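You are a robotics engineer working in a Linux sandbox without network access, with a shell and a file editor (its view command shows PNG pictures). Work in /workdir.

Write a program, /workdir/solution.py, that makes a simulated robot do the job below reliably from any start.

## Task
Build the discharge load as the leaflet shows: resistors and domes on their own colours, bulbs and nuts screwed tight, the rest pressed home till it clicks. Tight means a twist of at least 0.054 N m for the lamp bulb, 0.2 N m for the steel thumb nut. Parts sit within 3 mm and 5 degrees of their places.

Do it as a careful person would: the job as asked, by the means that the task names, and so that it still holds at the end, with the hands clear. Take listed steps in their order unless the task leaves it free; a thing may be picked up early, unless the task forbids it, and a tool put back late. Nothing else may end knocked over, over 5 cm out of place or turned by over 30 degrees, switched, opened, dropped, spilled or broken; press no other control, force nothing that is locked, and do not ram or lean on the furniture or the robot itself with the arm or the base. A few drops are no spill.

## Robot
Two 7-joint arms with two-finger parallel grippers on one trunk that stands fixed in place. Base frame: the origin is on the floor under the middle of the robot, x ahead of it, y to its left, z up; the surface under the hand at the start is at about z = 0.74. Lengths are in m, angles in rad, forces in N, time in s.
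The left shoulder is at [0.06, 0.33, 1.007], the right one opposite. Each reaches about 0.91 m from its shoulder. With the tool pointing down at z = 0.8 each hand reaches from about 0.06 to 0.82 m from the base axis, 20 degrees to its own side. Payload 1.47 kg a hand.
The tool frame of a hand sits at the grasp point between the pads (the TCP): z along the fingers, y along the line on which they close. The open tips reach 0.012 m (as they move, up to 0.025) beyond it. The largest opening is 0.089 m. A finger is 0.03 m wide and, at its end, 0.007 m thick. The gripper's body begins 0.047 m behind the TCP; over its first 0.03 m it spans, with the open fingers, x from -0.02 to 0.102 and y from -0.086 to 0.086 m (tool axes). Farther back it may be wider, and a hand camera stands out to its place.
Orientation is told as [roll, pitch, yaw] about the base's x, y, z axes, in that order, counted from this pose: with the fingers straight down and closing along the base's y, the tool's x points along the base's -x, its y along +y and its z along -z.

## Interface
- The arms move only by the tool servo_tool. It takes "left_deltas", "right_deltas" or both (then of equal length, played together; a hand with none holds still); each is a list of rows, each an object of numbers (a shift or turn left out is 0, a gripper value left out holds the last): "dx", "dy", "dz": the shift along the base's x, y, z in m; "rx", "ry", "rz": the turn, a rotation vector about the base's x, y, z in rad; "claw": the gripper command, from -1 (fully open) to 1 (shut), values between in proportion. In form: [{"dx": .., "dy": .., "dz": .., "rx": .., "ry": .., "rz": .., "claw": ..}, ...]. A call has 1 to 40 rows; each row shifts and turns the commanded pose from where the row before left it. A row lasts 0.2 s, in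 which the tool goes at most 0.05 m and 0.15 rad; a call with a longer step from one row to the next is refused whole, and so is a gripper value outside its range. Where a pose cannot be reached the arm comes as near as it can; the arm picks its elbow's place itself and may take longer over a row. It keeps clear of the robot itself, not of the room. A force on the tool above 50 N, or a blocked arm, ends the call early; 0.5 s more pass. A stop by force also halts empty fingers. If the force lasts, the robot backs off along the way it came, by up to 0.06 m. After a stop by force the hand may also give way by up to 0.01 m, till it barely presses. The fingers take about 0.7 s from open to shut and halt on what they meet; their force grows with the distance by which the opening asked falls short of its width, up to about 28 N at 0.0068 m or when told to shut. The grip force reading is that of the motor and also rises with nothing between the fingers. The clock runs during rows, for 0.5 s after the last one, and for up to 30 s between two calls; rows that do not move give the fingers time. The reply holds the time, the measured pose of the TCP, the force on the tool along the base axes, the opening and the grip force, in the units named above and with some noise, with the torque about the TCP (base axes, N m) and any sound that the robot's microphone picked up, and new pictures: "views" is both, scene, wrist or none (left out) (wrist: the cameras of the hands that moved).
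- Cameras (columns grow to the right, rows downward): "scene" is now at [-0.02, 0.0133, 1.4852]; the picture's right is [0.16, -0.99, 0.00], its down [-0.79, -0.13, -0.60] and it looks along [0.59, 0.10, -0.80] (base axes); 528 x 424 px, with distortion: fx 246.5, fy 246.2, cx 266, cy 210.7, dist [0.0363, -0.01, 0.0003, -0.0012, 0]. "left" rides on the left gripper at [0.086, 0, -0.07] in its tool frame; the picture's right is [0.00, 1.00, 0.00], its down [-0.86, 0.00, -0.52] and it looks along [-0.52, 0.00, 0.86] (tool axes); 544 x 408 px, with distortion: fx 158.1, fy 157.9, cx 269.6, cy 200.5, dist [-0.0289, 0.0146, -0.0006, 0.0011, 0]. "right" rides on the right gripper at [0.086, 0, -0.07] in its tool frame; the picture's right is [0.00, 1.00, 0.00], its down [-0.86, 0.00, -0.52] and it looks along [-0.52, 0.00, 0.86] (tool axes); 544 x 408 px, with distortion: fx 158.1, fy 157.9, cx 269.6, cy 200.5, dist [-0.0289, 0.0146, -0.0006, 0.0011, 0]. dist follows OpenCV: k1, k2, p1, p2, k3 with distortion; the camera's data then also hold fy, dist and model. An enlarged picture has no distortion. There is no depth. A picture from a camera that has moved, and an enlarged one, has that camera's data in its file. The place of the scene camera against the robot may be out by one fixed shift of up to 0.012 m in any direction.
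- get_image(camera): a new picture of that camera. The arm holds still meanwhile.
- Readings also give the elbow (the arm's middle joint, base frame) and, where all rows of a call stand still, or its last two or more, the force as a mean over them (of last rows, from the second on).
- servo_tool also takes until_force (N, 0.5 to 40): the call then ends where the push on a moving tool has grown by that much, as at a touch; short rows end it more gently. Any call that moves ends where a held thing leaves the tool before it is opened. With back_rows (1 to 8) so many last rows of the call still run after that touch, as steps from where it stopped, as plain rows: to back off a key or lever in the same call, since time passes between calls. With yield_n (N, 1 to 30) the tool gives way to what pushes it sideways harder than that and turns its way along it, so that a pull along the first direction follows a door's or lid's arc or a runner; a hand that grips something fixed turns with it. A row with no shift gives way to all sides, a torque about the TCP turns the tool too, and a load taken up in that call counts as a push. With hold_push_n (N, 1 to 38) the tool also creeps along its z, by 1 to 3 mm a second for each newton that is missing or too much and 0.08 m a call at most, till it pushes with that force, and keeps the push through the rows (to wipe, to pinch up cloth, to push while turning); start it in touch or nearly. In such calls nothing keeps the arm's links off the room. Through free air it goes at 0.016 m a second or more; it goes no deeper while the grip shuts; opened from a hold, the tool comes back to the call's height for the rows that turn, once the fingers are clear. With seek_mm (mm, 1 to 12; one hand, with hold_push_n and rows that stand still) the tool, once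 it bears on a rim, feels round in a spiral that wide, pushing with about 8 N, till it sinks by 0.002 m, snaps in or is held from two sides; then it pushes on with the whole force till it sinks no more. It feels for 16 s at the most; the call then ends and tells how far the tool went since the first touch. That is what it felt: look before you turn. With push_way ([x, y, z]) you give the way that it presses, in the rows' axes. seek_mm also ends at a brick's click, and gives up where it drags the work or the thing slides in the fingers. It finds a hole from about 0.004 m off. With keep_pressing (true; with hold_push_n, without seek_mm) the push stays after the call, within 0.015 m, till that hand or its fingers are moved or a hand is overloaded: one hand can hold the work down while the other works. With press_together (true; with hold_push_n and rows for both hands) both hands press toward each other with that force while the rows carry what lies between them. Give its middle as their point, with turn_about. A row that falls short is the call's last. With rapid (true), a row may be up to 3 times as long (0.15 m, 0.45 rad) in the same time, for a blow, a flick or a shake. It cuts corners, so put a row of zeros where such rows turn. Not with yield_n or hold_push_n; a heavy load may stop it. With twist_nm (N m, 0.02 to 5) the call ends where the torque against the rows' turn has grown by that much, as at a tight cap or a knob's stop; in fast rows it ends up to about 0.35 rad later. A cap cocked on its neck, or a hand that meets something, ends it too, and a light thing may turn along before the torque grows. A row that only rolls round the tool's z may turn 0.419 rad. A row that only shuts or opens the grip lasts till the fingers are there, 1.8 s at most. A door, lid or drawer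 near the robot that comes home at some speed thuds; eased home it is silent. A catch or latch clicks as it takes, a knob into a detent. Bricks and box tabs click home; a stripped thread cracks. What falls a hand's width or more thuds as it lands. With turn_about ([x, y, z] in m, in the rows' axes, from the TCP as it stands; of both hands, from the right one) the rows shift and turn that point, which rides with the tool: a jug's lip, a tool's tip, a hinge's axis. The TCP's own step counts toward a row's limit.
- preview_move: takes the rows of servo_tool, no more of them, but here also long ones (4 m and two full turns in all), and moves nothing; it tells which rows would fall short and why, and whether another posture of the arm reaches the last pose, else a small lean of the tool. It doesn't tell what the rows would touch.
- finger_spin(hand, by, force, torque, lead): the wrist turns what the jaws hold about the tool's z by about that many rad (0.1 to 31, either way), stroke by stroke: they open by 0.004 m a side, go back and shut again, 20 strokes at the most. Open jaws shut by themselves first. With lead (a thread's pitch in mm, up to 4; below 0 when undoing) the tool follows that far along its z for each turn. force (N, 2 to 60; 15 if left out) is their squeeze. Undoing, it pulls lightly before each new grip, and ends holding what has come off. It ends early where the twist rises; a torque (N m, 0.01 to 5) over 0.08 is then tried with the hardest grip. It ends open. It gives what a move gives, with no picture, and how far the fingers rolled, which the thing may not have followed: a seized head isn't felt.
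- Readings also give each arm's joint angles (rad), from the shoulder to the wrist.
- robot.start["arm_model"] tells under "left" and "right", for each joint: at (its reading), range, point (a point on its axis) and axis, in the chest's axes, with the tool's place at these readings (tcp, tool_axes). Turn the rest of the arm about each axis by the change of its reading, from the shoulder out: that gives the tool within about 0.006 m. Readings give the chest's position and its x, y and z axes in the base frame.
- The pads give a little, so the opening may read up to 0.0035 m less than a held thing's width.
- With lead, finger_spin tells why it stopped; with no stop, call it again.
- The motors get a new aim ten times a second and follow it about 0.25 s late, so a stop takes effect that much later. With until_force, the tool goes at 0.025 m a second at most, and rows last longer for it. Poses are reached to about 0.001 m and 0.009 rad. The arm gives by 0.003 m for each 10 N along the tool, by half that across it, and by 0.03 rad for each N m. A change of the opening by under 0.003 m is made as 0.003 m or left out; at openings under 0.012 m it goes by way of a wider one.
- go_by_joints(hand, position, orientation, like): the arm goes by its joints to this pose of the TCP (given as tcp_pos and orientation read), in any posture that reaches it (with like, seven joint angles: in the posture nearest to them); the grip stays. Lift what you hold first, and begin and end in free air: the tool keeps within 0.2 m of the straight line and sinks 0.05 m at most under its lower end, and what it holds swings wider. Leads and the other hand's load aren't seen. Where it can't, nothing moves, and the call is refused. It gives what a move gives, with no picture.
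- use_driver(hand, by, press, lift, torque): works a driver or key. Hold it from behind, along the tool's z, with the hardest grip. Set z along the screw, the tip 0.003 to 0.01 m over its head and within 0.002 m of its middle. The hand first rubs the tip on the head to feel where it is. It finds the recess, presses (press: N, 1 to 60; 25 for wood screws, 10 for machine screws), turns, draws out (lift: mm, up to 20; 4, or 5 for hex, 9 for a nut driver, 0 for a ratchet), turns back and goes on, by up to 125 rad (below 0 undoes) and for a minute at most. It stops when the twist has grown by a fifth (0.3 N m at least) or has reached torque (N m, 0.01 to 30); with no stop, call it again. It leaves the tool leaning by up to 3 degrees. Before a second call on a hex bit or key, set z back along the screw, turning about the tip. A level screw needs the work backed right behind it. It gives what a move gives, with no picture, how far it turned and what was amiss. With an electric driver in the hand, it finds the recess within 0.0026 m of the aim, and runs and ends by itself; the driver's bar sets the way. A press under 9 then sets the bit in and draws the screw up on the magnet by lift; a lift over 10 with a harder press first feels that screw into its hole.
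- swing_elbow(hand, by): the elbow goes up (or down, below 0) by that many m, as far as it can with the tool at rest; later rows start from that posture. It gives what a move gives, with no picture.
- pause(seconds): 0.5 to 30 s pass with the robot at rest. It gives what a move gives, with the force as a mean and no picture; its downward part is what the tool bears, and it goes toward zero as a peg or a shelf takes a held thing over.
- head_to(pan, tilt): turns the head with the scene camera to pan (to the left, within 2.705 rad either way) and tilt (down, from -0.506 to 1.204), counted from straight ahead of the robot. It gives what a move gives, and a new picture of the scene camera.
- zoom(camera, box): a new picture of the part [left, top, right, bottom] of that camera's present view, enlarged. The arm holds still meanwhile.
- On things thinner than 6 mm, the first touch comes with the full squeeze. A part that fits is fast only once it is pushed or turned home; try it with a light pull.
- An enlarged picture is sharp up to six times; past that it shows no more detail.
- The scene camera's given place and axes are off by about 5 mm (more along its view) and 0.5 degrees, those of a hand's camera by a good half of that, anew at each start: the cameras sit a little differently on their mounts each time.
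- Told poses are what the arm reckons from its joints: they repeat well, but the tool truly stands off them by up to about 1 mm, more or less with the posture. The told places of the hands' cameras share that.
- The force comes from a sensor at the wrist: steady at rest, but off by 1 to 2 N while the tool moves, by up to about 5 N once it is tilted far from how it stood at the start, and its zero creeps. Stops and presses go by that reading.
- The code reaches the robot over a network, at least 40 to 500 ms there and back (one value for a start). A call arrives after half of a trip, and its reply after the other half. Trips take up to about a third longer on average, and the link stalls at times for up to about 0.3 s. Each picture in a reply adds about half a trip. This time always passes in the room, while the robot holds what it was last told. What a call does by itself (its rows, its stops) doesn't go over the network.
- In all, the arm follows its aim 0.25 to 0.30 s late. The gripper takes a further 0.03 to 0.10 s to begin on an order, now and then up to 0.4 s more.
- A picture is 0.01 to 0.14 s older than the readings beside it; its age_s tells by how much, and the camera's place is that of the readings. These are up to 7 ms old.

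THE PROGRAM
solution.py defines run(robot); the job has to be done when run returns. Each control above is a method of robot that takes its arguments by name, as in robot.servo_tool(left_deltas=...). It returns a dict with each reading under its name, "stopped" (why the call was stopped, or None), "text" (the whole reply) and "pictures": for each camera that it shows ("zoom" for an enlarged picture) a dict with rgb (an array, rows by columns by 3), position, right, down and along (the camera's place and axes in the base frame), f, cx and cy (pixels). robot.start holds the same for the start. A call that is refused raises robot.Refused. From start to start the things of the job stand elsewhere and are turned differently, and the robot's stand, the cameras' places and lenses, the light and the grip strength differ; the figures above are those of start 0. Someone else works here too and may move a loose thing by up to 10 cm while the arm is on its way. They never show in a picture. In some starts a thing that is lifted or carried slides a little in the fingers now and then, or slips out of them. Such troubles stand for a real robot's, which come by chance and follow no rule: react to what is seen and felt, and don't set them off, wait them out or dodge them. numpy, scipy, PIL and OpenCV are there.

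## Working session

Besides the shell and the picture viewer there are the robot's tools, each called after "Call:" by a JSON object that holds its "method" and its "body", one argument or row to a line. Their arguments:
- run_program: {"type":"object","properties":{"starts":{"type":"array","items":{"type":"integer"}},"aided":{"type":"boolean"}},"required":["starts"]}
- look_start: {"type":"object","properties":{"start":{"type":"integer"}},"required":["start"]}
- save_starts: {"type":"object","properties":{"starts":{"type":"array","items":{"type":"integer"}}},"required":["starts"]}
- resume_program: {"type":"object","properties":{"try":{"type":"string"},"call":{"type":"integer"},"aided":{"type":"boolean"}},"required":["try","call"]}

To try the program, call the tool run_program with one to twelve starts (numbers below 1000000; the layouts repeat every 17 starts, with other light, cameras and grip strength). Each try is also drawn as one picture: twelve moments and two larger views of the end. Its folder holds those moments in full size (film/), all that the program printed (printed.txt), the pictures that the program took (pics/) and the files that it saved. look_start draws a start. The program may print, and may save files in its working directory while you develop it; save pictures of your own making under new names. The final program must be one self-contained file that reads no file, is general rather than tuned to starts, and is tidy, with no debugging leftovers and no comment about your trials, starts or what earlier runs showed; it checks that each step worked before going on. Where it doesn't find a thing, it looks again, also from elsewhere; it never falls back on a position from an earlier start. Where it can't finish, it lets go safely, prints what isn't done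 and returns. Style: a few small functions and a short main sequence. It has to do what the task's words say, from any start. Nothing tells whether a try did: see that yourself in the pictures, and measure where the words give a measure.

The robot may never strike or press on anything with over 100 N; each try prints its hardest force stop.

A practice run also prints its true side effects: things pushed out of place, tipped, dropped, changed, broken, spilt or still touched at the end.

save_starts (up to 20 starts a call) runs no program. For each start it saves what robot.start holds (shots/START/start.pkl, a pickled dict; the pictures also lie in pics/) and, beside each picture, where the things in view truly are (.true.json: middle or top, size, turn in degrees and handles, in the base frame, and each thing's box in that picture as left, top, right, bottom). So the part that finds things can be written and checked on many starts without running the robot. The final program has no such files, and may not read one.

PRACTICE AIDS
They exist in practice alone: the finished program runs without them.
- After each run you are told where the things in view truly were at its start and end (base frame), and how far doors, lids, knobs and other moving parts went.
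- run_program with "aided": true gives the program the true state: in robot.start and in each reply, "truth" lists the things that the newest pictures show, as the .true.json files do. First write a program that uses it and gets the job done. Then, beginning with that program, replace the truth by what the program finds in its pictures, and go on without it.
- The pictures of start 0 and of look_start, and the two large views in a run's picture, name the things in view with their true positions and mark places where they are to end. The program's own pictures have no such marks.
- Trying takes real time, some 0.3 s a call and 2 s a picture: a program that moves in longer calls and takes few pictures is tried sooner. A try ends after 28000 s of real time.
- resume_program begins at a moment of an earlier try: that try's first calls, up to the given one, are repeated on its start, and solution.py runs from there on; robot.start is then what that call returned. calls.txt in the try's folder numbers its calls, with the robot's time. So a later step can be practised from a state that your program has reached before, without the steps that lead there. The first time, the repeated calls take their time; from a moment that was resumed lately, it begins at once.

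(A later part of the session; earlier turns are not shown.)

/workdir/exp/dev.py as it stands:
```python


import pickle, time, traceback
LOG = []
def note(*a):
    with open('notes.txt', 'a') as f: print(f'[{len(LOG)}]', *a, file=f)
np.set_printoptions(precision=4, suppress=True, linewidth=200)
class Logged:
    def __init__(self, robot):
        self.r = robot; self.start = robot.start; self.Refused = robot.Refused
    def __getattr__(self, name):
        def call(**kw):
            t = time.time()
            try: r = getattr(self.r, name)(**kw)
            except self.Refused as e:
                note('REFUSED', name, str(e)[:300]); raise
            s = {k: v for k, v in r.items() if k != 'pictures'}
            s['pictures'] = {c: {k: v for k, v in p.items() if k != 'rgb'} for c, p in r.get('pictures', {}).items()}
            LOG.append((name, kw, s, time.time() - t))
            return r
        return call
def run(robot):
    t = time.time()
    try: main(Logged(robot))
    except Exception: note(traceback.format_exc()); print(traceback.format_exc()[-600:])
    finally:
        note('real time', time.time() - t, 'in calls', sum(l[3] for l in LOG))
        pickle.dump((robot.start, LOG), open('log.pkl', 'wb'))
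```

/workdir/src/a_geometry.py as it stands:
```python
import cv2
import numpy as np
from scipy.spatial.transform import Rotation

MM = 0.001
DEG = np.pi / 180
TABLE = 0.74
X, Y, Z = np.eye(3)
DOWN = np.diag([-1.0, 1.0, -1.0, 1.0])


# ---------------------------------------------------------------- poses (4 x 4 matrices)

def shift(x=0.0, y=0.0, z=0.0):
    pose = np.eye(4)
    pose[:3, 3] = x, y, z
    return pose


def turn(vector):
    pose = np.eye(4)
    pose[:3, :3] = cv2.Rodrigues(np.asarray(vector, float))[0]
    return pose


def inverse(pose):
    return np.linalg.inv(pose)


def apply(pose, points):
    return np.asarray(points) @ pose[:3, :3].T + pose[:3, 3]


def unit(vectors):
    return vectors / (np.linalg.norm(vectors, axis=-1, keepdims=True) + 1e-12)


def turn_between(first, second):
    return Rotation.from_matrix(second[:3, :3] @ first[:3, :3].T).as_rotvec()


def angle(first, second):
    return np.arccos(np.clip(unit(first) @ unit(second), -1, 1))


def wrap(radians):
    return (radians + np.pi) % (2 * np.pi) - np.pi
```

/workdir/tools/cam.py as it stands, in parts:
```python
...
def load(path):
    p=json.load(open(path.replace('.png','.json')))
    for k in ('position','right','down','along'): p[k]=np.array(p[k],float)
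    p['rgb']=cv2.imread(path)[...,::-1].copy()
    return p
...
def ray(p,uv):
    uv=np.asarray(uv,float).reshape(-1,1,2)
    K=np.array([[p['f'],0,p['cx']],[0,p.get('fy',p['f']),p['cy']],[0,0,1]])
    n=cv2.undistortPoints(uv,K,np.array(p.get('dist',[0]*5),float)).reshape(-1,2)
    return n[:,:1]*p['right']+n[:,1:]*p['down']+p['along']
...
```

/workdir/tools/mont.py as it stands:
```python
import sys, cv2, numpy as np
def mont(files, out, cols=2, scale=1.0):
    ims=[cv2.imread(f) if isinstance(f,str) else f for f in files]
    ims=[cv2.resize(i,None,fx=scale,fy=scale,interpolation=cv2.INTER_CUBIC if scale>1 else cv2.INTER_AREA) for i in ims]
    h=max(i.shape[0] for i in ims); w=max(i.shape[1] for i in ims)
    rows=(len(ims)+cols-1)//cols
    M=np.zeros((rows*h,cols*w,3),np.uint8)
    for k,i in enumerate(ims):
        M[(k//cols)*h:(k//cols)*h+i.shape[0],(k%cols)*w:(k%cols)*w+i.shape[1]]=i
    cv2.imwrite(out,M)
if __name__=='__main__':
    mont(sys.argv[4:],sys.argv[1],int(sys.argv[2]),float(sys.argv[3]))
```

```bash
cd /workdir; P=runs/005_start0/pics; ls $P | grep png | tr '\n' ' '; python tools/mont.py tmp/a.png 3 1.1 $P/009_zoom.png $P/011_zoom.png $P/016_zoom.png $P/018_zoom.png $P/020_zoom.png $P/022_zoom.png $P/024_zoom.png $P/026_zoom.png $P/003_scene.png
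```

```text
000_left.png 000_right.png 000_scene.png 004_scene.png 005_scene.png 006_scene.png 007_scene.png 008_scene.png 010_zoom.png 013_zoom.png 015_zoom.png 019_zoom.png 022_zoom.png 024_zoom.png 027_zoom.png 029_zoom.png 032_zoom.png 035_zoom.png 037_zoom.png 040_zoom.png 042_zoom.png 045_zoom.png 047_zoom.png 049_zoom.png 052_zoom.png 054_zoom.png 057_zoom.png 059_zoom.png 062_zoom.png 064_zoom.png 066_zoom.png 070_zoom.png 073_zoom.png 075_zoom.png 078_zoom.png 080_zoom.png 083_zoom.png 085_zoom.png 087_zoom.png 090_scene.png 092_zoom.png 094_zoom.png 095_zoom.png 099_zoom.png 101_zoom.png 102_zoom.png 106_zoom.png 108_zoom.png 109_zoom.png [ WARN:0@0.015] global loadsave.cpp:275 findDecoder imread_('runs/005_start0/pics/009_zoom.png'): can't open/read file: check file path/integrity
[ WARN:0@0.015] global loadsave.cpp:275 findDecoder imread_('runs/005_start0/pics/011_zoom.png'): can't open/read file: check file path/integrity
[ WARN:0@0.015] global loadsave.cpp:275 findDecoder imread_('runs/005_start0/pics/016_zoom.png'): can't open/read file: check file path/integrity
[ WARN:0@0.015] global loadsave.cpp:275 findDecoder imread_('runs/005_start0/pics/018_zoom.png'): can't open/read file: check file path/integrity
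[ WARN:0@0.015] global loadsave.cpp:275 findDecoder imread_('runs/005_start0/pics/020_zoom.png'): can't open/read file: check file path/integrity
[ WARN:0@0.030] global loadsave.cpp:275 findDecoder imread_('runs/005_start0/pics/026_zoom.png'): can't open/read file: check file path/integrity
[ WARN:0@0.030] global loadsave.cpp:275 findDecoder imread_('runs/005_start0/pics/003_scene.png'): can't open/read file: check file path/integrity
Traceback (most recent call last):
  File "/workdir/tools/mont.py", line 12, in <module>
    mont(sys.argv[4:],sys.argv[1],int(sys.argv[2]),float(sys.argv[3]))
    ~~~~^^^^^^^^^^^^^^^^^^^^^^^^^^^^^^^^^^^^^^^^^^^^^^^^^^^^^^^^^^^^^^
  File "/workdir/tools/mont.py", line 4, in mont
    ims=[cv2.resize(i,None,fx=scale,fy=scale,interpolation=cv2.INTER_CUBIC if scale>1 else cv2.INTER_AREA) for i in ims]
         ~~~~~~~~~~^^^^^^^^^^^^^^^^^^^^^^^^^^^^^^^^^^^^^^^^^^^^^^^^^^^^^^^^^^^^^^^^^^^^^^^^^^^^^^^^^^^^^^^
cv2.error: OpenCV(4.12.0) /io/opencv/modules/imgproc/src/resize.cpp:4208: error: (-215:Assertion failed) !ssize.empty() in function 'resize'
```

View /workdir/tmp/a.png

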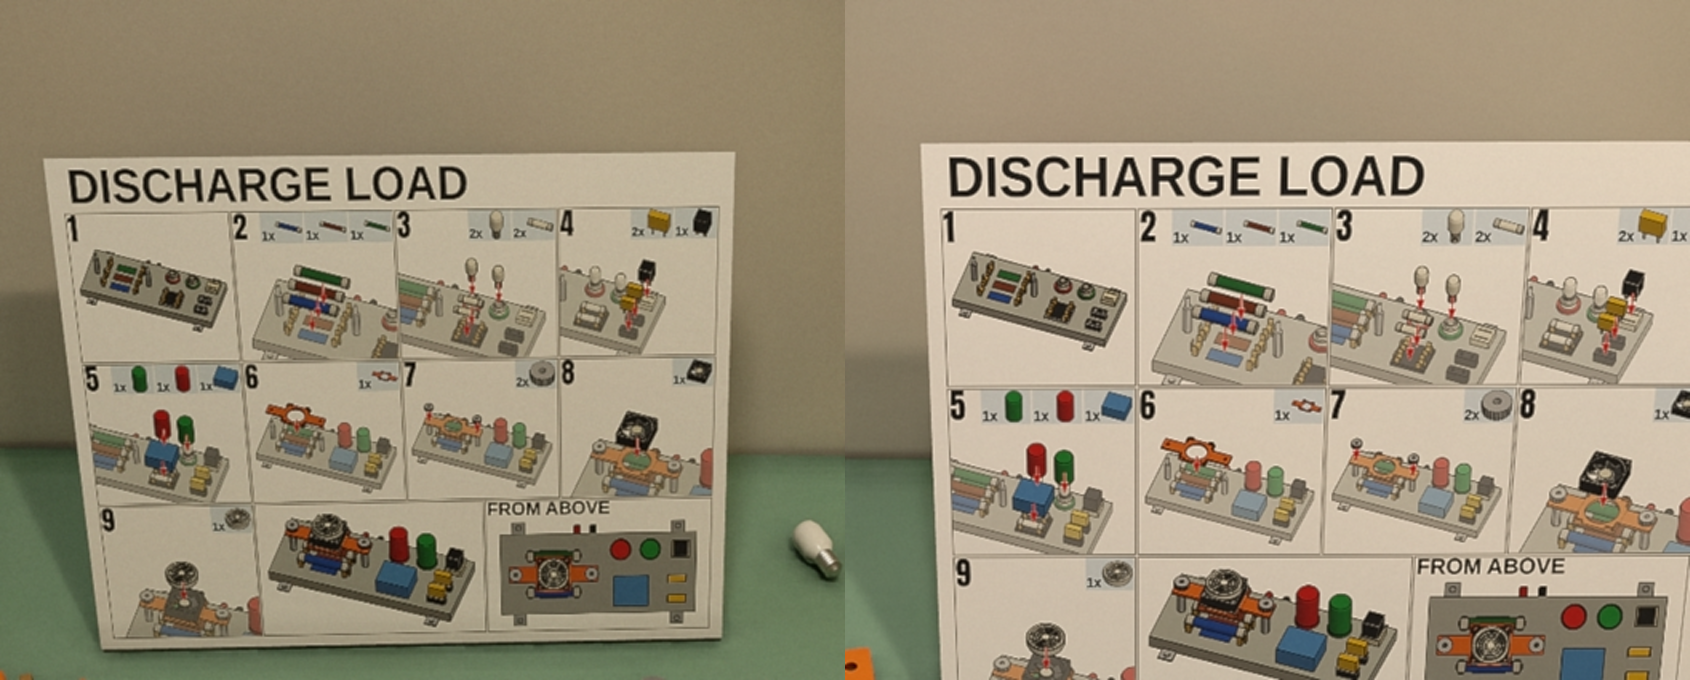

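```bash
cd /workdir; cat > tools/mont.py <<'E'
import sys, os, cv2, numpy as np
def mont(files, out, cols=2, scale=1.0):
    if os.path.exists(out): os.remove(out)
    ims=[cv2.imread(f) if isinstance(f,str) else np.ascontiguousarray(f) for f in files]
    ims=[cv2.resize(i,None,fx=scale,fy=scale,interpolation=cv2.INTER_CUBIC if scale>1 else cv2.INTER_AREA) for i in ims]
    for f,i in zip(files,ims):
        if isinstance(f,str): cv2.putText(i,os.path.basename(f)[:-4],(3,12),0,0.42,(0,255,255),1)
    h=max(i.shape[0] for i in ims); w=max(i.shape[1] for i in ims)
    rows=(len(ims)+cols-1)//cols
    M=np.zeros((rows*h,cols*w,3),np.uint8)
    for k,i in enumerate(ims):
        M[(k//cols)*h:(k//cols)*h+i.shape[0],(k%cols)*w:(k%cols)*w+i.shape[1]]=i
    cv2.imwrite(out,M)
if __name__=='__main__':
    mont(sys.argv[4:],sys.argv[1],int(sys.argv[2]),float(sys.argv[3]))
E
P=runs/005_start0/pics; python tools/mont.py tmp/a.png 3 1.0 $P/0{10,13,19,22,24,27,29,32}_zoom.png $P/005_scene.png; python tools/mont.py tmp/b.png 5 0.65 $P/0{35,37,40,45,49,54,57,59,62,70,73,75,78,80,83,85,92,94,95,99}_zoom.png $P/10{1,6,8}_zoom.png $P/00{4,7}_scene.png
```

```text
(no output)
```

View /workdir/tmp/a.png

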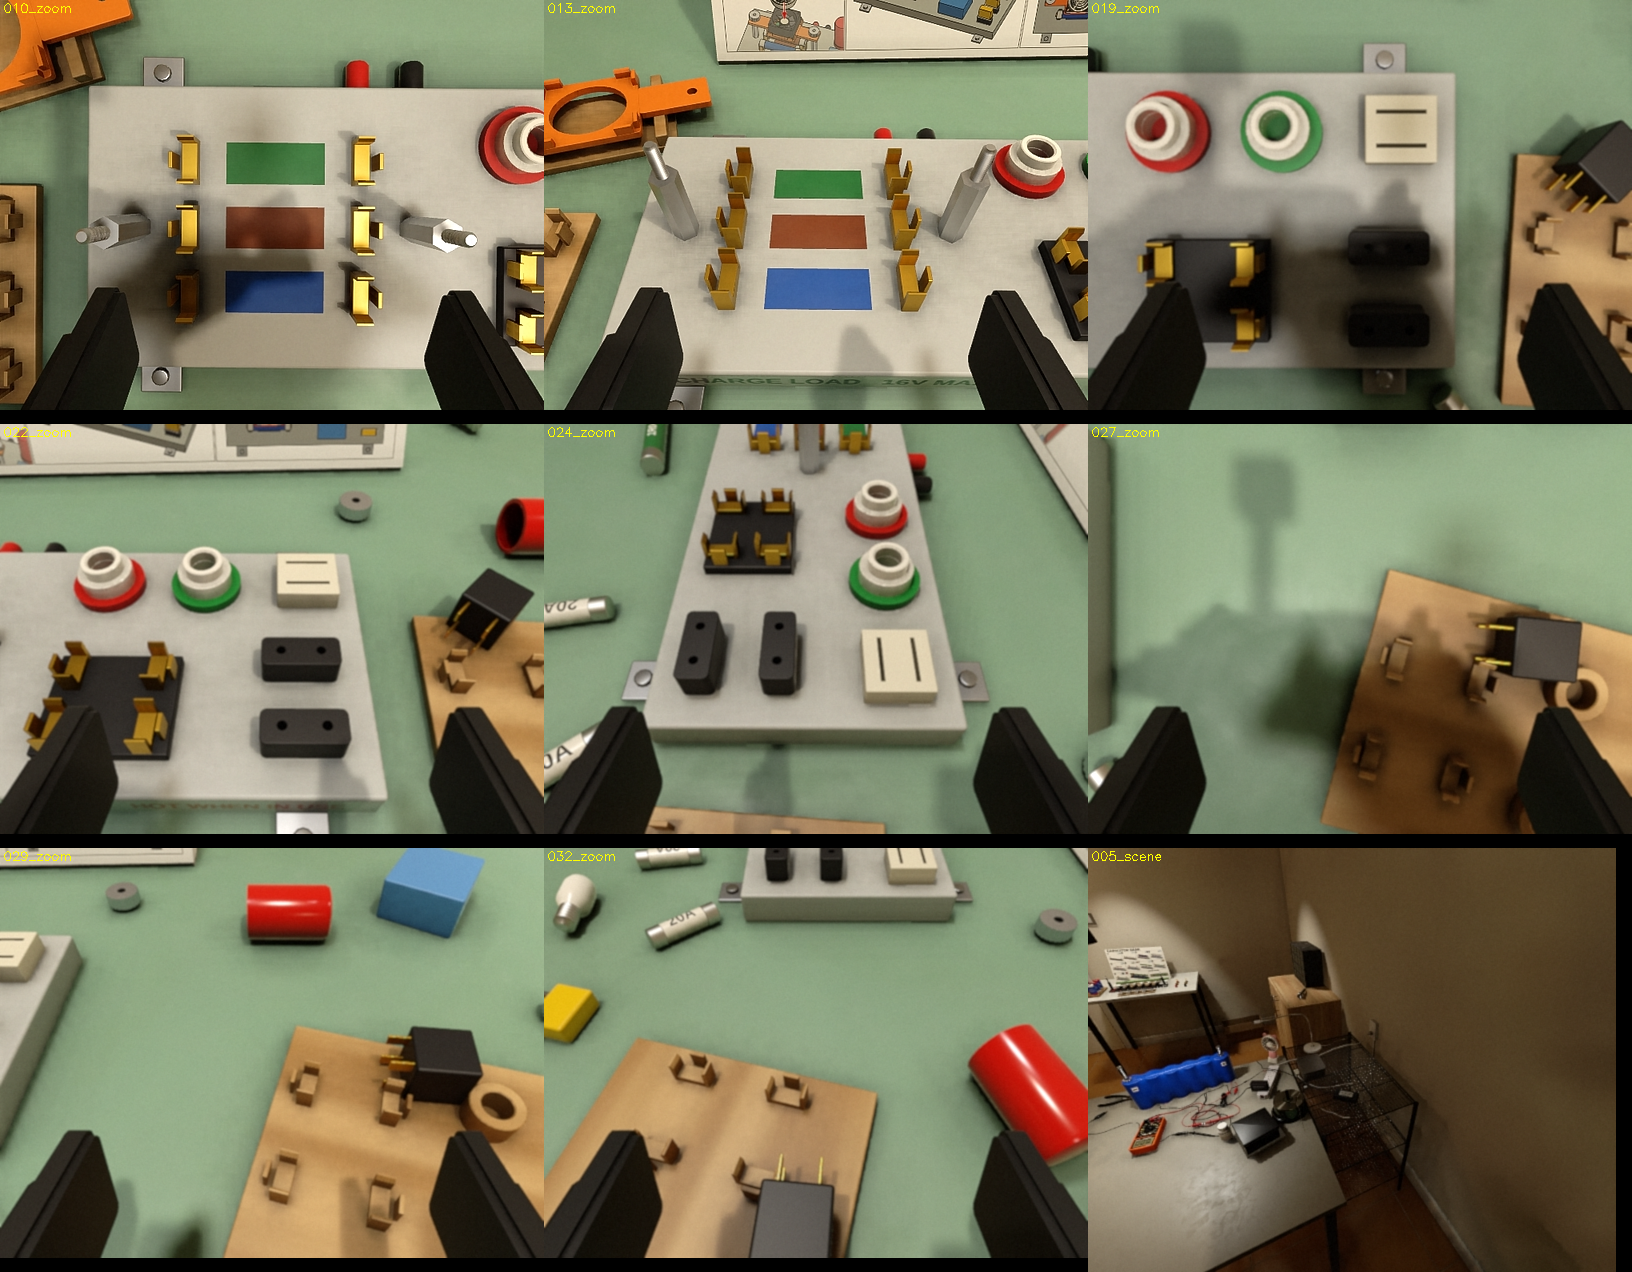

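View /workdir/tmp/b.png

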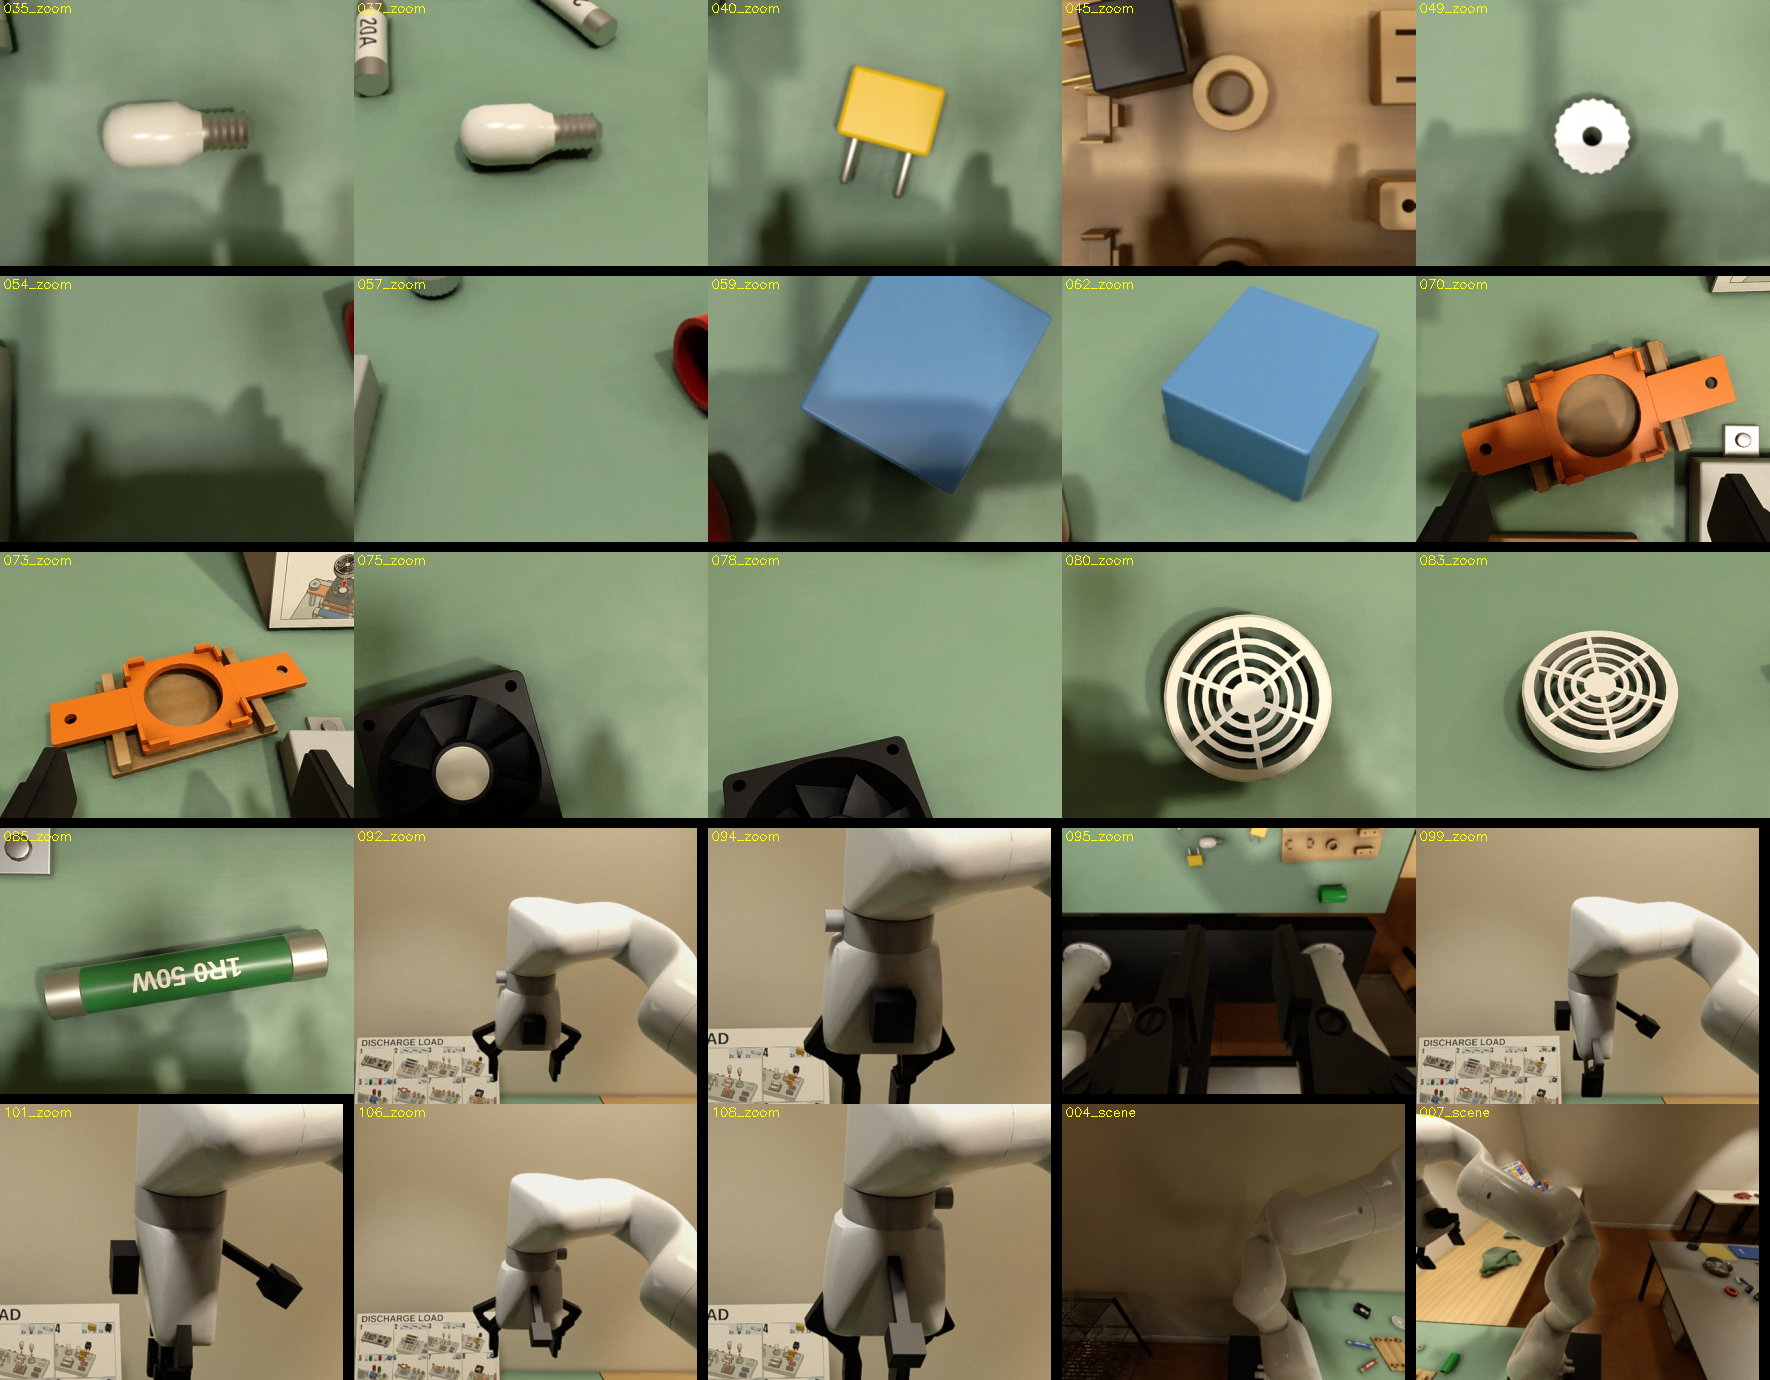

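```bash
cd /workdir
python - <<'E'
import sys; sys.path.insert(0,'tools')
from cam import *
np.set_printoptions(precision=1,suppress=True,linewidth=200)
P={n:load(f'runs/005_start0/pics/{n:03d}_zoom.png') for n in (10,13,19,22,24,27,29,32)}
off={10:(0,0),13:(544,0),19:(1088,0),22:(0,424),24:(544,424),27:(1088,424),29:(0,848),32:(544,848)}
def tri(name,**obs):
    A=np.zeros((3,3));b=np.zeros(3);L=[]
    for k,uv in obs.items():
        n=int(k[1:]); d=ray(P[n],np.subtract(uv,off[n]))[0]; d/=np.linalg.norm(d); M=np.eye(3)-np.outer(d,d); A+=M; b+=M@P[n]['position']; L.append((M,P[n]['position']))
    x=np.linalg.solve(A,b); print(name,(x-[0,0,0.74])*1000,max(np.linalg.norm(M@(x-c)) for M,c in L)*1000//0.1/10)
tri('green RL',p10=(226,142),p13=(777,170)); tri('green RR',p10=(325,143),p13=(861,171))
tri('blue FL',p10=(226,312),p13=(764,309)); tri('blue FR',p10=(324,313),p13=(872,310)); tri('blue RR',p10=(324,271),p13=(869,269))
tri('board RL',p10=(90,86),p13=(666,138))
tri('post L top',p10=(82,236),p13=(650,146)); tri('post R top',p10=(471,240),p13=(990,149)); tri('post R shoulder',p10=(448,237),p13=(980,179))
tri('board RR',p19=(1455,73),p22=(348,554),p24=(966,730)); tri('board FR',p19=(1455,368),p22=(386,800),p24=(641,728))
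tri('red top',p19=(1151,124),p22=(103,563),p24=(880,494)); tri('green top',p19=(1276,124),p22=(205,563),p24=(888,559))
tri('relay RL',p19=(1365,95),p22=(276,555),p24=(928,629)); tri('relay FR',p19=(1436,162),p22=(339,595),p24=(864,693))
tri('hole rear L',p19=(1369,246),p22=(281,650),p24=(779,624)); tri('hole rear R',p19=(1410,246),p22=(321,650),p24=(779,660))
tri('hole front L',p19=(1369,329),p22=(282,725),p24=(701,624)); tri('hole front R',p19=(1410,329),p22=(328,725),p24=(696,660))
tri('fuse base RR',p19=(1271,239),p22=(184,657),p24=(795,567)); tri('fuse base FR',p19=(1271,341),p22=(171,755),p24=(704,567))
tri('tab rear',p19=(1384,59),p24=(967,677)); tri('tab front',p19=(1384,380),p24=(643,676))
E
```

```text
green RL [644.3 243.6  20.4] 0.4
green RR [643.7 193.   20. ] 0.1
blue FL [556.5 244.   21.6] 0.0
blue FR [556.  193.8  21.7] 0.2
blue RR [577.6 193.6  21.1] 0.1
board RL [674.  316.2  18.1] 0.6
post L top [600.8 288.5  83. ] 0.7
post R top [599.3 148.5  82.7] 0.6
post R shoulder [598.7 147.9  64.4] 0.3
board RR [679.1 -48.9  21.4] 0.3
board FR [527.1 -48.3  21. ] 1.4
red top [649.4  97.2  41.6] 0.8
green top [648.7  39.   42.6] 0.7
relay RL [665.   -1.8  34.1] 1.3
relay FR [631.8 -36.6  34.2] 0.3
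hole rear L [591.4  -3.5  40.4] 0.9
hole rear R [591.9 -23.   39.4] 1.0
hole front L [552.7  -3.4  40.5] 1.1
hole front R [553.  -23.   39.6] 1.3
fuse base RR [595.3  45.6  28.7] 2.4
fuse base FR [543.7  44.8  30. ] 1.4
tab rear [691.3 -13.4   7.1] 0.0
tab front [514.7 -13.    7.1] 1.0
```

```bash
cd /workdir; cat src/a_geometry.py src/b_arm.py > tmp/t.py; cat >> tmp/t.py <<'E'
import pickle,sys; sys.path.insert(0,'tools')
from cam import load,glob
np.set_printoptions(precision=2,suppress=True,linewidth=200)
s,L=pickle.load(open('runs/005_start0/log.pkl','rb'))
last=s; M={'left':[],'right':[]}
for name,kw,r,t in L:
    if 'left_tcp_pos' in r: last=r
    if name=='zoom' and kw['camera']!='scene':
        h=kw['camera']; p=r['pictures']['zoom']
        T=shift(*last[h+'_tcp_pos']); T[:3,:3]=Rotation.from_euler('xyz',last[h+'_orientation']).as_matrix(); T=T@DOWN
        C=shift(*p['position']); C[:3,:3]=np.transpose([p['right'],p['down'],p['along']])
        m=inverse(T)@C; M[h].append(np.r_[m[:3,3]*1000,Rotation.from_matrix(m[:3,:3]).as_rotvec()*1000])
for h in M: print(h,np.mean(M[h],0),np.std(M[h],0))
print([k for k in L[8][2]],L[8][2]['text'])
import collections
T=collections.defaultdict(list)
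for name,kw,r,t in L: T[name].append(t)
print({k:round(np.mean(v),2) for k,v in T.items()})
def mat(f):
    im=cv2.GaussianBlur(load(f)['rgb'].astype(np.float32),(0,0),1.5); m=(im[...,1]>im[...,0]*1.06)&(im[...,1]>im[...,2]*1.1); c=np.median(im[m],0); return np.r_[c[1],np.median(im[m][:,0]/im[m][:,1]),np.median(im[m][:,2]/im[m][:,1])]
print([mat(f) for f in sorted(glob.glob('runs/004_start1/pics/0*.png'))[3:11]])
print([mat(f'runs/005_start0/pics/{n:03d}_zoom.png') for n in (22,29,35,37,54,62,70,73,83)])
for s in range(0,17,2): print(s,[mat(f'shots/{s}/pics/000_{c}.png') for c in ('scene','left','right')])
E
python tmp/t.py | sed 's/array//g; s/, dtype=float32//g; s/  */ /g'
```

```text
left [ 86.71 -0.55 -69.5 -426.72 -426.35 1527.78] [0.23 0.37 0.2 1.07 0.9 0.81]
right [ 87.03 -0.57 -70.45 -426.07 -426.2 1528.7 ] [0.59 0.9 0.69 1.69 1.33 1.5 ]
['stopped', 'text', '2.56 times; it has an f, cx and cy of its own', 'pictures'] 2.56 times; it has an f, cx and cy of its own
{'go_by_joints': np.float64(1.67), 'head_to': np.float64(1.49), 'zoom': np.float64(0.43), 'servo_tool': np.float64(0.66), 'preview_move': np.float64(0.24)}
[([149.06, 0.89, 0.79]), ([136.56, 0.87, 0.76]), ([127.84, 0.87, 0.76]), ([134.48, 0.87, 0.77]), ([154.82, 0.88, 0.77]), ([93.43, 0.86, 0.75]), ([125.67, 0.88, 0.79]), ([136.16, 0.88, 0.78])]
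[([162.59, 0.85, 0.78]), ([169.39, 0.86, 0.78]), ([144.59, 0.88, 0.8 ]), ([159.59, 0.86, 0.78]), ([120.03, 0.87, 0.79]), ([163.72, 0.85, 0.79]), ([149.71, 0.87, 0.75]), ([156.73, 0.86, 0.75]), ([154.12, 0.86, 0.75])]
0 [([125.15, 0.87, 0.75]), ([159.95, 0.87, 0.76]), ([142.34, 0.86, 0.78])]
2 [([144.36, 0.9 , 0.76]), ([149.93, 0.88, 0.77]), ([148.14, 0.88, 0.77])]
4 [([138.2 , 0.88, 0.77]), ([134.68, 0.86, 0.77]), ([161.97, 0.87, 0.77])]
6 [([144.84, 0.88, 0.78]), ([143.2 , 0.87, 0.79]), ([168.8 , 0.86, 0.81])]
8 [([145.61, 0.84, 0.8 ]), ([150.76, 0.87, 0.8 ]), ([164.93, 0.83, 0.81])]
10 [([149.02, 0.88, 0.78]), ([151.74, 0.85, 0.79]), ([149.36, 0.85, 0.81])]
12 [([154.53, 0.85, 0.82]), ([158.04, 0.88, 0.8 ]), ([152.88, 0.86, 0.81])]
14 [([139.21, 0.85, 0.77]), ([149.81, 0.87, 0.78]), ([156.69, 0.87, 0.78])]
16 [([142.19, 0.83, 0.84]), ([173.27, 0.85, 0.84]), ([162.62, 0.87, 0.82])]
```

```bash
cd /workdir; sed -i 's/^from scipy.spatial.transform import Rotation/from scipy.spatial import ConvexHull\nfrom scipy.spatial.transform import Rotation/' src/a_geometry.py
cat > src/c_shapes.py <<'E'


# ---------------------------------------------------------------- shapes made of convex solids

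def box(colour, size, heights, at=(0, 0), corner=0.0):
    """An upright box; sizes in mm."""
    sweep = np.linspace(0, np.pi / 2, 5 if corner else 1)
    arc = np.array(size) / 2 - corner + corner * np.column_stack([np.cos(sweep), np.sin(sweep)])
    return colour, np.array([(at[0] + sx * x, at[1] + sy * y, z)
                             for x, y in arc for sx in (-1, 1) for sy in (-1, 1) for z in heights])


def lathe(colour, profile, at=(0, 0), sides=28):
    """An upright round solid from (radius, height) pairs in mm."""
    sweep = np.arange(sides) * 2 * np.pi / sides
    return colour, np.array([(at[0] + r * np.cos(a), at[1] + r * np.sin(a), z) for r, z in profile for a in sweep])


def rod(colour, radius, heights, at=(0, 0), sides=28):
    return lathe(colour, [(radius, z) for z in heights], at, sides)


def along_y(solid):
    return solid[0], solid[1][:, [0, 2, 1]]


def flat(height):
    """The heights of a mark or a hole drawn on a face."""
    return height - 0.02, height + 0.02


class Shape:
    """Coloured convex solids, with points sampled on their faces and edges. A later solid covers an earlier one."""

    def __init__(self, solids, step=1.5):
        self.colours = [colour for colour, _ in solids]
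        self.hulls = [ConvexHull(points * MM) for _, points in solids]
        planes = [np.unique(hull.equations.round(7), axis=0) for hull in self.hulls]
        self.planes = np.concatenate(planes).astype(np.float32)
        self.firsts = np.cumsum([0] + [len(p) for p in planes[:-1]])
        self.corners = np.concatenate([hull.points for hull in self.hulls])
        self.radius = np.linalg.norm(self.corners, axis=1).max()
        self.edges = self.exposed([self.edge_samples(hull, step * MM) for hull in self.hulls])
        self.faces = self.exposed([self.face_samples(hull, 1.5 * step * MM) for hull in self.hulls], covered=True)

    @staticmethod
    def edge_samples(hull, step):
        """Rows of point, direction and the normals of the two faces that meet there."""
        rows = []
        for face, (corners, others) in enumerate(zip(hull.simplices, hull.neighbors)):
            for k, other in enumerate(others):
                first, second = hull.equations[[face, other], :3]
                a, b = hull.points[np.delete(corners, k)]
                length = np.linalg.norm(b - a)
                if other > face and first @ second < 0.9999 and length > 0.3 * MM:
                    count = int(np.ceil(length / step))
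                    rows += [[*(a + (b - a) * (i + 0.5) / count), *(b - a) / length, *first, *second]
                             for i in range(count)]
        return np.array(rows)

    @staticmethod
    def face_samples(hull, step):
        """Rows of point and normal, evenly spread."""
        a, b, c = hull.points[hull.simplices].transpose(1, 0, 2)
        areas = np.cumsum(np.linalg.norm(np.cross(b - a, c - a), axis=1)) / 2
        face = np.searchsorted(areas, np.arange(0, areas[-1], step ** 2))
        u, v = np.sort(np.outer(np.arange(len(face)) + 1, [0.75488, 0.56984]) % 1).T[..., None]
        return np.hstack([a[face] * u + b[face] * (v - u) + c[face] * (1 - v), hull.equations[face, :3]])

    def exposed(self, samples, covered=False):
        """The samples that lie inside no other solid, each with the number of its solid in the last column."""
        kept = []
        for number, rows in enumerate(samples):
            depth = self.distances(rows[:, :3])
            hidden = (depth < -0.1 * MM).any(1) | (covered & (depth[:, number + 1:] < 0.05 * MM).any(1))
            kept.append(np.column_stack([rows, np.full(len(rows), number)])[~hidden])
        return np.concatenate(kept)

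    def distances(self, points):
        """How far each point is outside each solid, at least; below zero inside."""
        beyond = np.float32(points) @ self.planes[:, :3].T + self.planes[:, 3]
        return np.maximum.reduceat(beyond, self.firsts, axis=1)

    def hides(self, points, eye):
        """Which points the shape hides from the eye."""
        beyond = np.float32(points) @ self.planes[:, :3].T + (self.planes[:, 3] + np.float32(0.1 * MM))
        rate = np.float32(eye - points) @ self.planes[:, :3].T
        with np.errstate(divide="ignore", invalid="ignore"):
            crossing = -beyond / rate
        enters = np.maximum.reduceat(np.where(rate < 0, crossing, 0), self.firsts, axis=1)
        leaves = np.minimum.reduceat(np.where(rate >= 0, crossing, 1), self.firsts, axis=1)
        return (enters < leaves).any(1)

    def outline(self, eye):
        """The samples of the edges that show from the eye: silhouettes and sharp creases."""
        sight = eye - self.edges[:, :3]
        first, second = (np.sum(self.edges[:, k:k + 3] * sight, 1) > 0 for k in (6, 9))
        sharp = np.sum(self.edges[:, 6:9] * self.edges[:, 9:12], 1) < 0.3
        edges = self.edges[(first != second) | (first & sharp)]
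        return edges[~self.hides(edges[:, :3], eye)]

    def surface(self, eye):
        """The samples of the faces that show from the eye, thinned out where they are seen at a slant."""
        facing = np.sum(self.faces[:, 3:6] * unit(eye - self.faces[:, :3]), 1)
        faces = self.faces[facing > 0.1 + 0.9 * (np.arange(len(facing)) * 0.618 % 1)]
        return faces[~self.hides(faces[:, :3], eye)]
E
cat > src/d_kit.py <<'E'


# ---------------------------------------------------------------- the kit, in mm

PAIR = (-1, 1)


def cartridge(colour, radius, length, cap):
    body = rod(colour, radius - 0.2, (cap - length / 2, length / 2 - cap))
    caps = [rod("steel", radius, (s * (length / 2 - cap), s * length / 2)) for s in PAIR]
    return Shape([along_y(solid) for solid in (body, *caps)])


def clips(colour, at, span, gap, width, heights):
    solids = []
    for s in PAIR:
        y = at[1] + s * span / 2
        solids += [box(colour, (1.2, width), heights[::2], (at[0] + t * (gap / 2 + 0.6), y)) for t in PAIR]
        solids += [box(colour, (gap, width), heights[:2], (at[0], y)),
                   box(colour, (8, 1.2), (heights[0], heights[2] - 3), (at[0], y + s * (width / 2 + 2.5)))]
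    return solids


BOARD = Shape([
    box("grey", (150, 366), (0, 20)),
    *[box("steel", (18, 22), (0, 2), (s * 84, t * 145)) for s in PAIR for t in PAIR],
    *[box(colour, (22, 50), flat(20), (x, 85)) for colour, x in (("green", 33), ("brown", 0), ("blue", -33))],
    *[solid for x in (33, 0, -33) for solid in clips("brass", (x, 85), 88, 19, 8, (20, 29, 43))],
    *[rod("steel", 7, (20, 64), (0, y), 6) for y in (15, 155)],
    *[rod("steel", 2.6, (64, 82), (0, y), 12) for y in (15, 155)],
    *[solid for colour, y in (("red", -37), ("green", -95)) for solid in (
        rod(colour, 20, (20, 24), (46, y)), rod("white", 15, (24, 34), (46, y)), rod("white", 11, (34, 42), (46, y)),
        rod(None, 7, flat(42), (46, y)))],
    box("white", (33, 33), (20, 33), (46, -153)),
    *[box(None, (1.6, 24), flat(33), (46 + s * 8, -153)) for s in PAIR],
    *[box("black", (16, 38), (20, 38), (x, -147), 3) for x in (-11, -50)],
    *[rod(None, 2.4, flat(38), (x, -147 + s * 9.5), 12) for x in (-11, -50) for s in PAIR],
    box("black", (51, 61), (20, 26), (-34, -59)),
    *[solid for x in (-19, -49) for solid in clips("brass", (x, -59), 41, 15, 8, (26, 32, 43))],
], step=2.5)
BULB = Shape([rod("steel", 5.9, (-26, -10.5)), lathe("white", [(6.3, -10.5), (10.8, -1), (11, 8), (10.8, 19), (8, 24), (3, 26)])])
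DOME = Shape([lathe("red", [(18.5, -29), (18.2, 20), (16, 27), (10, 29)]), rod(None, 15.5, flat(-29))])
PLUG = Shape([box("yellow", (13, 32), (-4, 20)), *[rod("steel", 2, (-20, -4), (0, s * 9.5), 12) for s in PAIR]])
RELAY = Shape([box("black", (28, 28), (-8.5, 20.5)), *[box("brass", (0.8, 6.3), (-20.5, -8.5), (s * 8, t * 8)) for s in PAIR for t in PAIR]])
NUT = Shape([rod("steel", 12.3, (-6.5, 6.5)), rod(None, 3, flat(6.5), sides=12)])
COVER = Shape([box("sky", (56, 66), (-17, 17))])
FAN = Shape([box("black", (60, 60), (-12.5, 12.5), corner=3), rod("white", 9, flat(12.5))])
GUARD = Shape([rod("white", 29.5, (-2, 8)), rod(None, 25.5, flat(8)), rod("white", 5.5, flat(8))])
BRIDGE = Shape([box("orange", (30, 168), (-5.5, -1.5)), box("orange", (68, 68), (-5.5, -1.5)), rod(None, 25, flat(-1.5)),
                *[rod(None, 3.5, flat(-1.5), (0, s * 70), 12) for s in PAIR],
                *[box("orange", size, (-1.5, 5.5), (s * x, t * y)) for s in PAIR for t in PAIR
                  for size, x, y in (((3, 12), 32, 24), ((12, 3), 24, 32))]])
FUSE = cartridge("white", 7.15, 51, 11)
RESISTOR = cartridge("green", 9, 100, 12)
E
cat > src/e_view.py <<'E'


# ---------------------------------------------------------------- pictures and edge fitting

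MAT_TINT = np.array([0.86, 1.0, 0.78])


class View:
    """An undistorted picture with the pose of its camera."""

    def __init__(self, picture, correction=np.eye(4), gain=1.0):
        self.told = shift(*picture["position"])
        self.told[:3, :3] = Rotation.from_matrix(
            np.column_stack([picture[axis] for axis in ("right", "down", "along")])).as_matrix()
        self.pose = self.told @ correction
        self.focal, self.centre = picture["f"], np.array([picture["cx"], picture["cy"]])
        self.rgb = cv2.GaussianBlur(np.float32(picture["rgb"] * gain), (0, 0), 0.8)
        self.size = np.array(self.rgb.shape[1::-1])
        red, green, blue = np.moveaxis(self.rgb / np.float32(MAT_TINT), 2, 0)
        self.tones = np.dstack([(red + green + blue) / 6, 1.5 * (red - green), blue - green])
        self.screens = []

    @property
    def eye(self):
        return self.pose[:3, 3]

    def project(self, points):
        local = (points - self.eye) @ self.pose[:3, :3]
        return self.centre + self.focal * local[..., :2] / np.maximum(local[..., 2:], 1e-3)

    def on_level(self, pixels, height):
        """The points at this height that show at the pixels."""
        rays = (np.asarray(pixels) - self.centre) / self.focal @ self.pose[:3, :2].T + self.pose[:3, 2]
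        return self.eye + rays * (height - self.eye[2]) / np.minimum(rays[..., 2:], -1e-3)

    def shows(self, points, own=None):
        """Which points lie in the picture and behind none of its screens (shapes with their poses)."""
        pixels = self.project(points)
        shown = np.all((pixels > 3) & (pixels < self.size - 4), axis=1)
        for shape, pose in self.screens:
            if shape is not own and shown.any():
                back = inverse(pose)
                shown[shown] = ~shape.hides(apply(back, points[shown]), apply(back, self.eye))
        return shown

    def outline(self, shape, pose):
        """The visible edge points in the shape's own frame, with the edges' normals in the picture."""
        edges = shape.outline(apply(inverse(pose), self.eye))
        edges = edges[self.shows(apply(pose, edges[:, :3]), shape)]
        way = self.project(apply(pose, edges[:, :3] + edges[:, 3:6] * 1e-4)) - self.project(apply(pose, edges[:, :3]))
        return edges[:, :3], unit(way)[:, ::-1] * (1, -1)

    def find_edges(self, pixels, normals, reach):
        """How far along each normal the nearest clear edge is, and how clear it is (0 to 1)."""
        steps = np.arange(-np.ceil(reach) - 2, np.ceil(reach) + 3)
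        line = pixels[:, None] + steps[:, None] * normals[:, None]
        aside = normals[:, None, ::-1] * (1, -1)
        before, tones, after = (sample(self.tones, line + k * aside) for k in (-1.5, 0, 1.5))
        tones = (before + tones + after) / 3
        across = np.linalg.norm(tones[:, 2:] - tones[:, :-2], axis=2) / 2
        lengthwise = np.linalg.norm(after - before, axis=2)[:, 2:-2] / 3
        low, middle, high = across[:, :-2], across[:, 1:-1], across[:, 2:]
        contrast = np.maximum(middle - 1.5 * lengthwise, 0) / (0.6 + 0.02 * tones[:, 2:-2, 0])
        clear = (middle >= low) * (middle > high) * contrast ** 2 / (1 + contrast ** 2)
        best = np.arange(len(pixels)), np.argmax(clear * contrast ** 0.3 / (1 + (steps[2:-2] / reach) ** 2), axis=1)
        between = (high - low)[best] / np.maximum(2 * (2 * middle - low - high)[best], 1e-6)
        return steps[2:-2][best[1]] + np.clip(between, -0.5, 0.5), clear[best]


def sample(image, pixels):
    pixels = np.float32(pixels)
    return cv2.remap(image, pixels[..., 0], pixels[..., 1], cv2.INTER_LINEAR, borderMode=cv2.BORDER_REPLICATE)


def nudge(values):
    """The small motion given by three shifts and three turns."""
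    return shift(*values[:3]) @ turn(values[3:6])


def fit_edges(sightings, spread, reaches=(4, 3, 2, 1.2, 0.8, 0.6)):
    """Find the values that lay outlines on the edges in the pictures.

    sightings(values) lists (view, shape, pose); spread is how far from zero each value may be; reaches is how far
    edges are sought in each round, in mm. Returns the values and the share of each outline that lies on an edge.
    """
    spread = np.asarray(spread, float)
    values = np.zeros(len(spread))
    for reach in reaches:
        varied = [sightings((values + 1e-3 * step) * spread) for step in np.eye(len(spread))]
        slopes, gaps, weights, shares = [np.zeros((0, len(spread)))], [[]], [[]], []
        for k, (view, shape, pose) in enumerate(sightings(values * spread)):
            points, normals = view.outline(shape, pose)
            if len(points) < 8:
                shares.append(0.0)
                continue
            pixels = view.project(apply(pose, points))
            scale = view.focal * MM / np.linalg.norm(apply(pose, points.mean(0)) - view.eye)
            width = max(reach * scale, 2.0)
            gap, clear = view.find_edges(pixels, normals, width)
            moves = np.array([view.project(apply(other[k][2], points)) - pixels for other in varied])
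            slopes.append(np.sum(moves * normals, 2).T * 1e3 / width)
            gaps.append(gap / width)
            weights.append(clear)
            shares.append(np.mean(clear * np.exp(-(gap / max(0.6 * scale, 1.2)) ** 2)))
        slopes, gaps, weights = np.concatenate(slopes), np.concatenate(gaps), np.concatenate(weights)
        change = np.zeros(len(spread))
        for tolerance in (0.8, 0.5, 0.35, 0.35):
            trust = weights / (1 + ((gaps - slopes @ change) / tolerance) ** 2) ** 2
            change = np.linalg.solve(slopes.T * trust @ slopes + np.eye(len(spread)), slopes.T @ (trust * gaps) - values)
        values = values + change
    return values * spread, np.array(shares)
E
cat > tools/lib.py <<'E'
import sys,glob,pickle,time
sys.path.insert(0,'/workdir/tools')
for f in sorted(glob.glob('/workdir/src/*.py')): exec(compile(open(f).read(),f,'exec'))
from cam import load
from mont import mont
np.set_printoptions(precision=2,suppress=True,linewidth=200)
def draw(view,items,k=2,crop=None):
    im=cv2.resize(np.clip(view.rgb,0,255).astype(np.uint8)[...,::-1],None,fx=k,fy=k,interpolation=cv2.INTER_CUBIC); allp=[]
    for shape,pose in items:
        p,n=view.outline(shape,pose); uv=(view.project(apply(pose,p))+0.5)*k-0.5; allp.append(uv)
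        for a in uv: cv2.circle(im,(int(a[0]*16),int(a[1]*16)),12,(255,0,255),-1,cv2.LINE_AA,4)
    if crop:
        a=np.concatenate(allp); c=(a.min(0)+a.max(0))/2 if len(a) else view.size*k/2
        im=cv2.getRectSubPix(im,crop,(float(round(c[0])),float(round(c[1]))))
    return im
def pv(run,n): return View(load(glob.glob(f'/workdir/runs/{run}/pics/{n:03d}_*.png')[0]))
def p6(T): return np.r_[T[:3,3]*1000,Rotation.from_matrix(T[:3,:3]).as_rotvec()/DEG]
E
cat > tmp/m.py <<'E'
import sys; sys.path.insert(0,'tools')
from lib import *
B=shift(0.601,0.134,0.74); ims=[]
for n in (10,13,22,24):
    v=pv('005_start0',n); t=time.time()
    x,sh=fit_edges(lambda x:[(v,BOARD,B@nudge(x))],[.005]*3+[.02]*3,(5,4,3,2,1,1,.7,.7)); print(n,x*1000,sh,time.time()-t)
    ims.append(draw(v,[(BOARD,B@nudge(x))],1.7))
mont(ims,'tmp/a.png',2)
E
python tmp/m.py
```

```text
10 [-1.97  0.48 -1.94 -7.02 10.95 -6.04] [0.32] 0.19935178756713867
13 [ 0.38 -0.34 -3.69  9.53 17.89 -3.1 ] [0.34] 0.19972777366638184
22 [ 1.43  0.66  3.27  9.83 -8.56  0.62] [0.45] 0.19998621940612793
24 [ 2.53  0.5   3.92  9.14 -8.76 -4.59] [0.43] 0.19803452491760254
```

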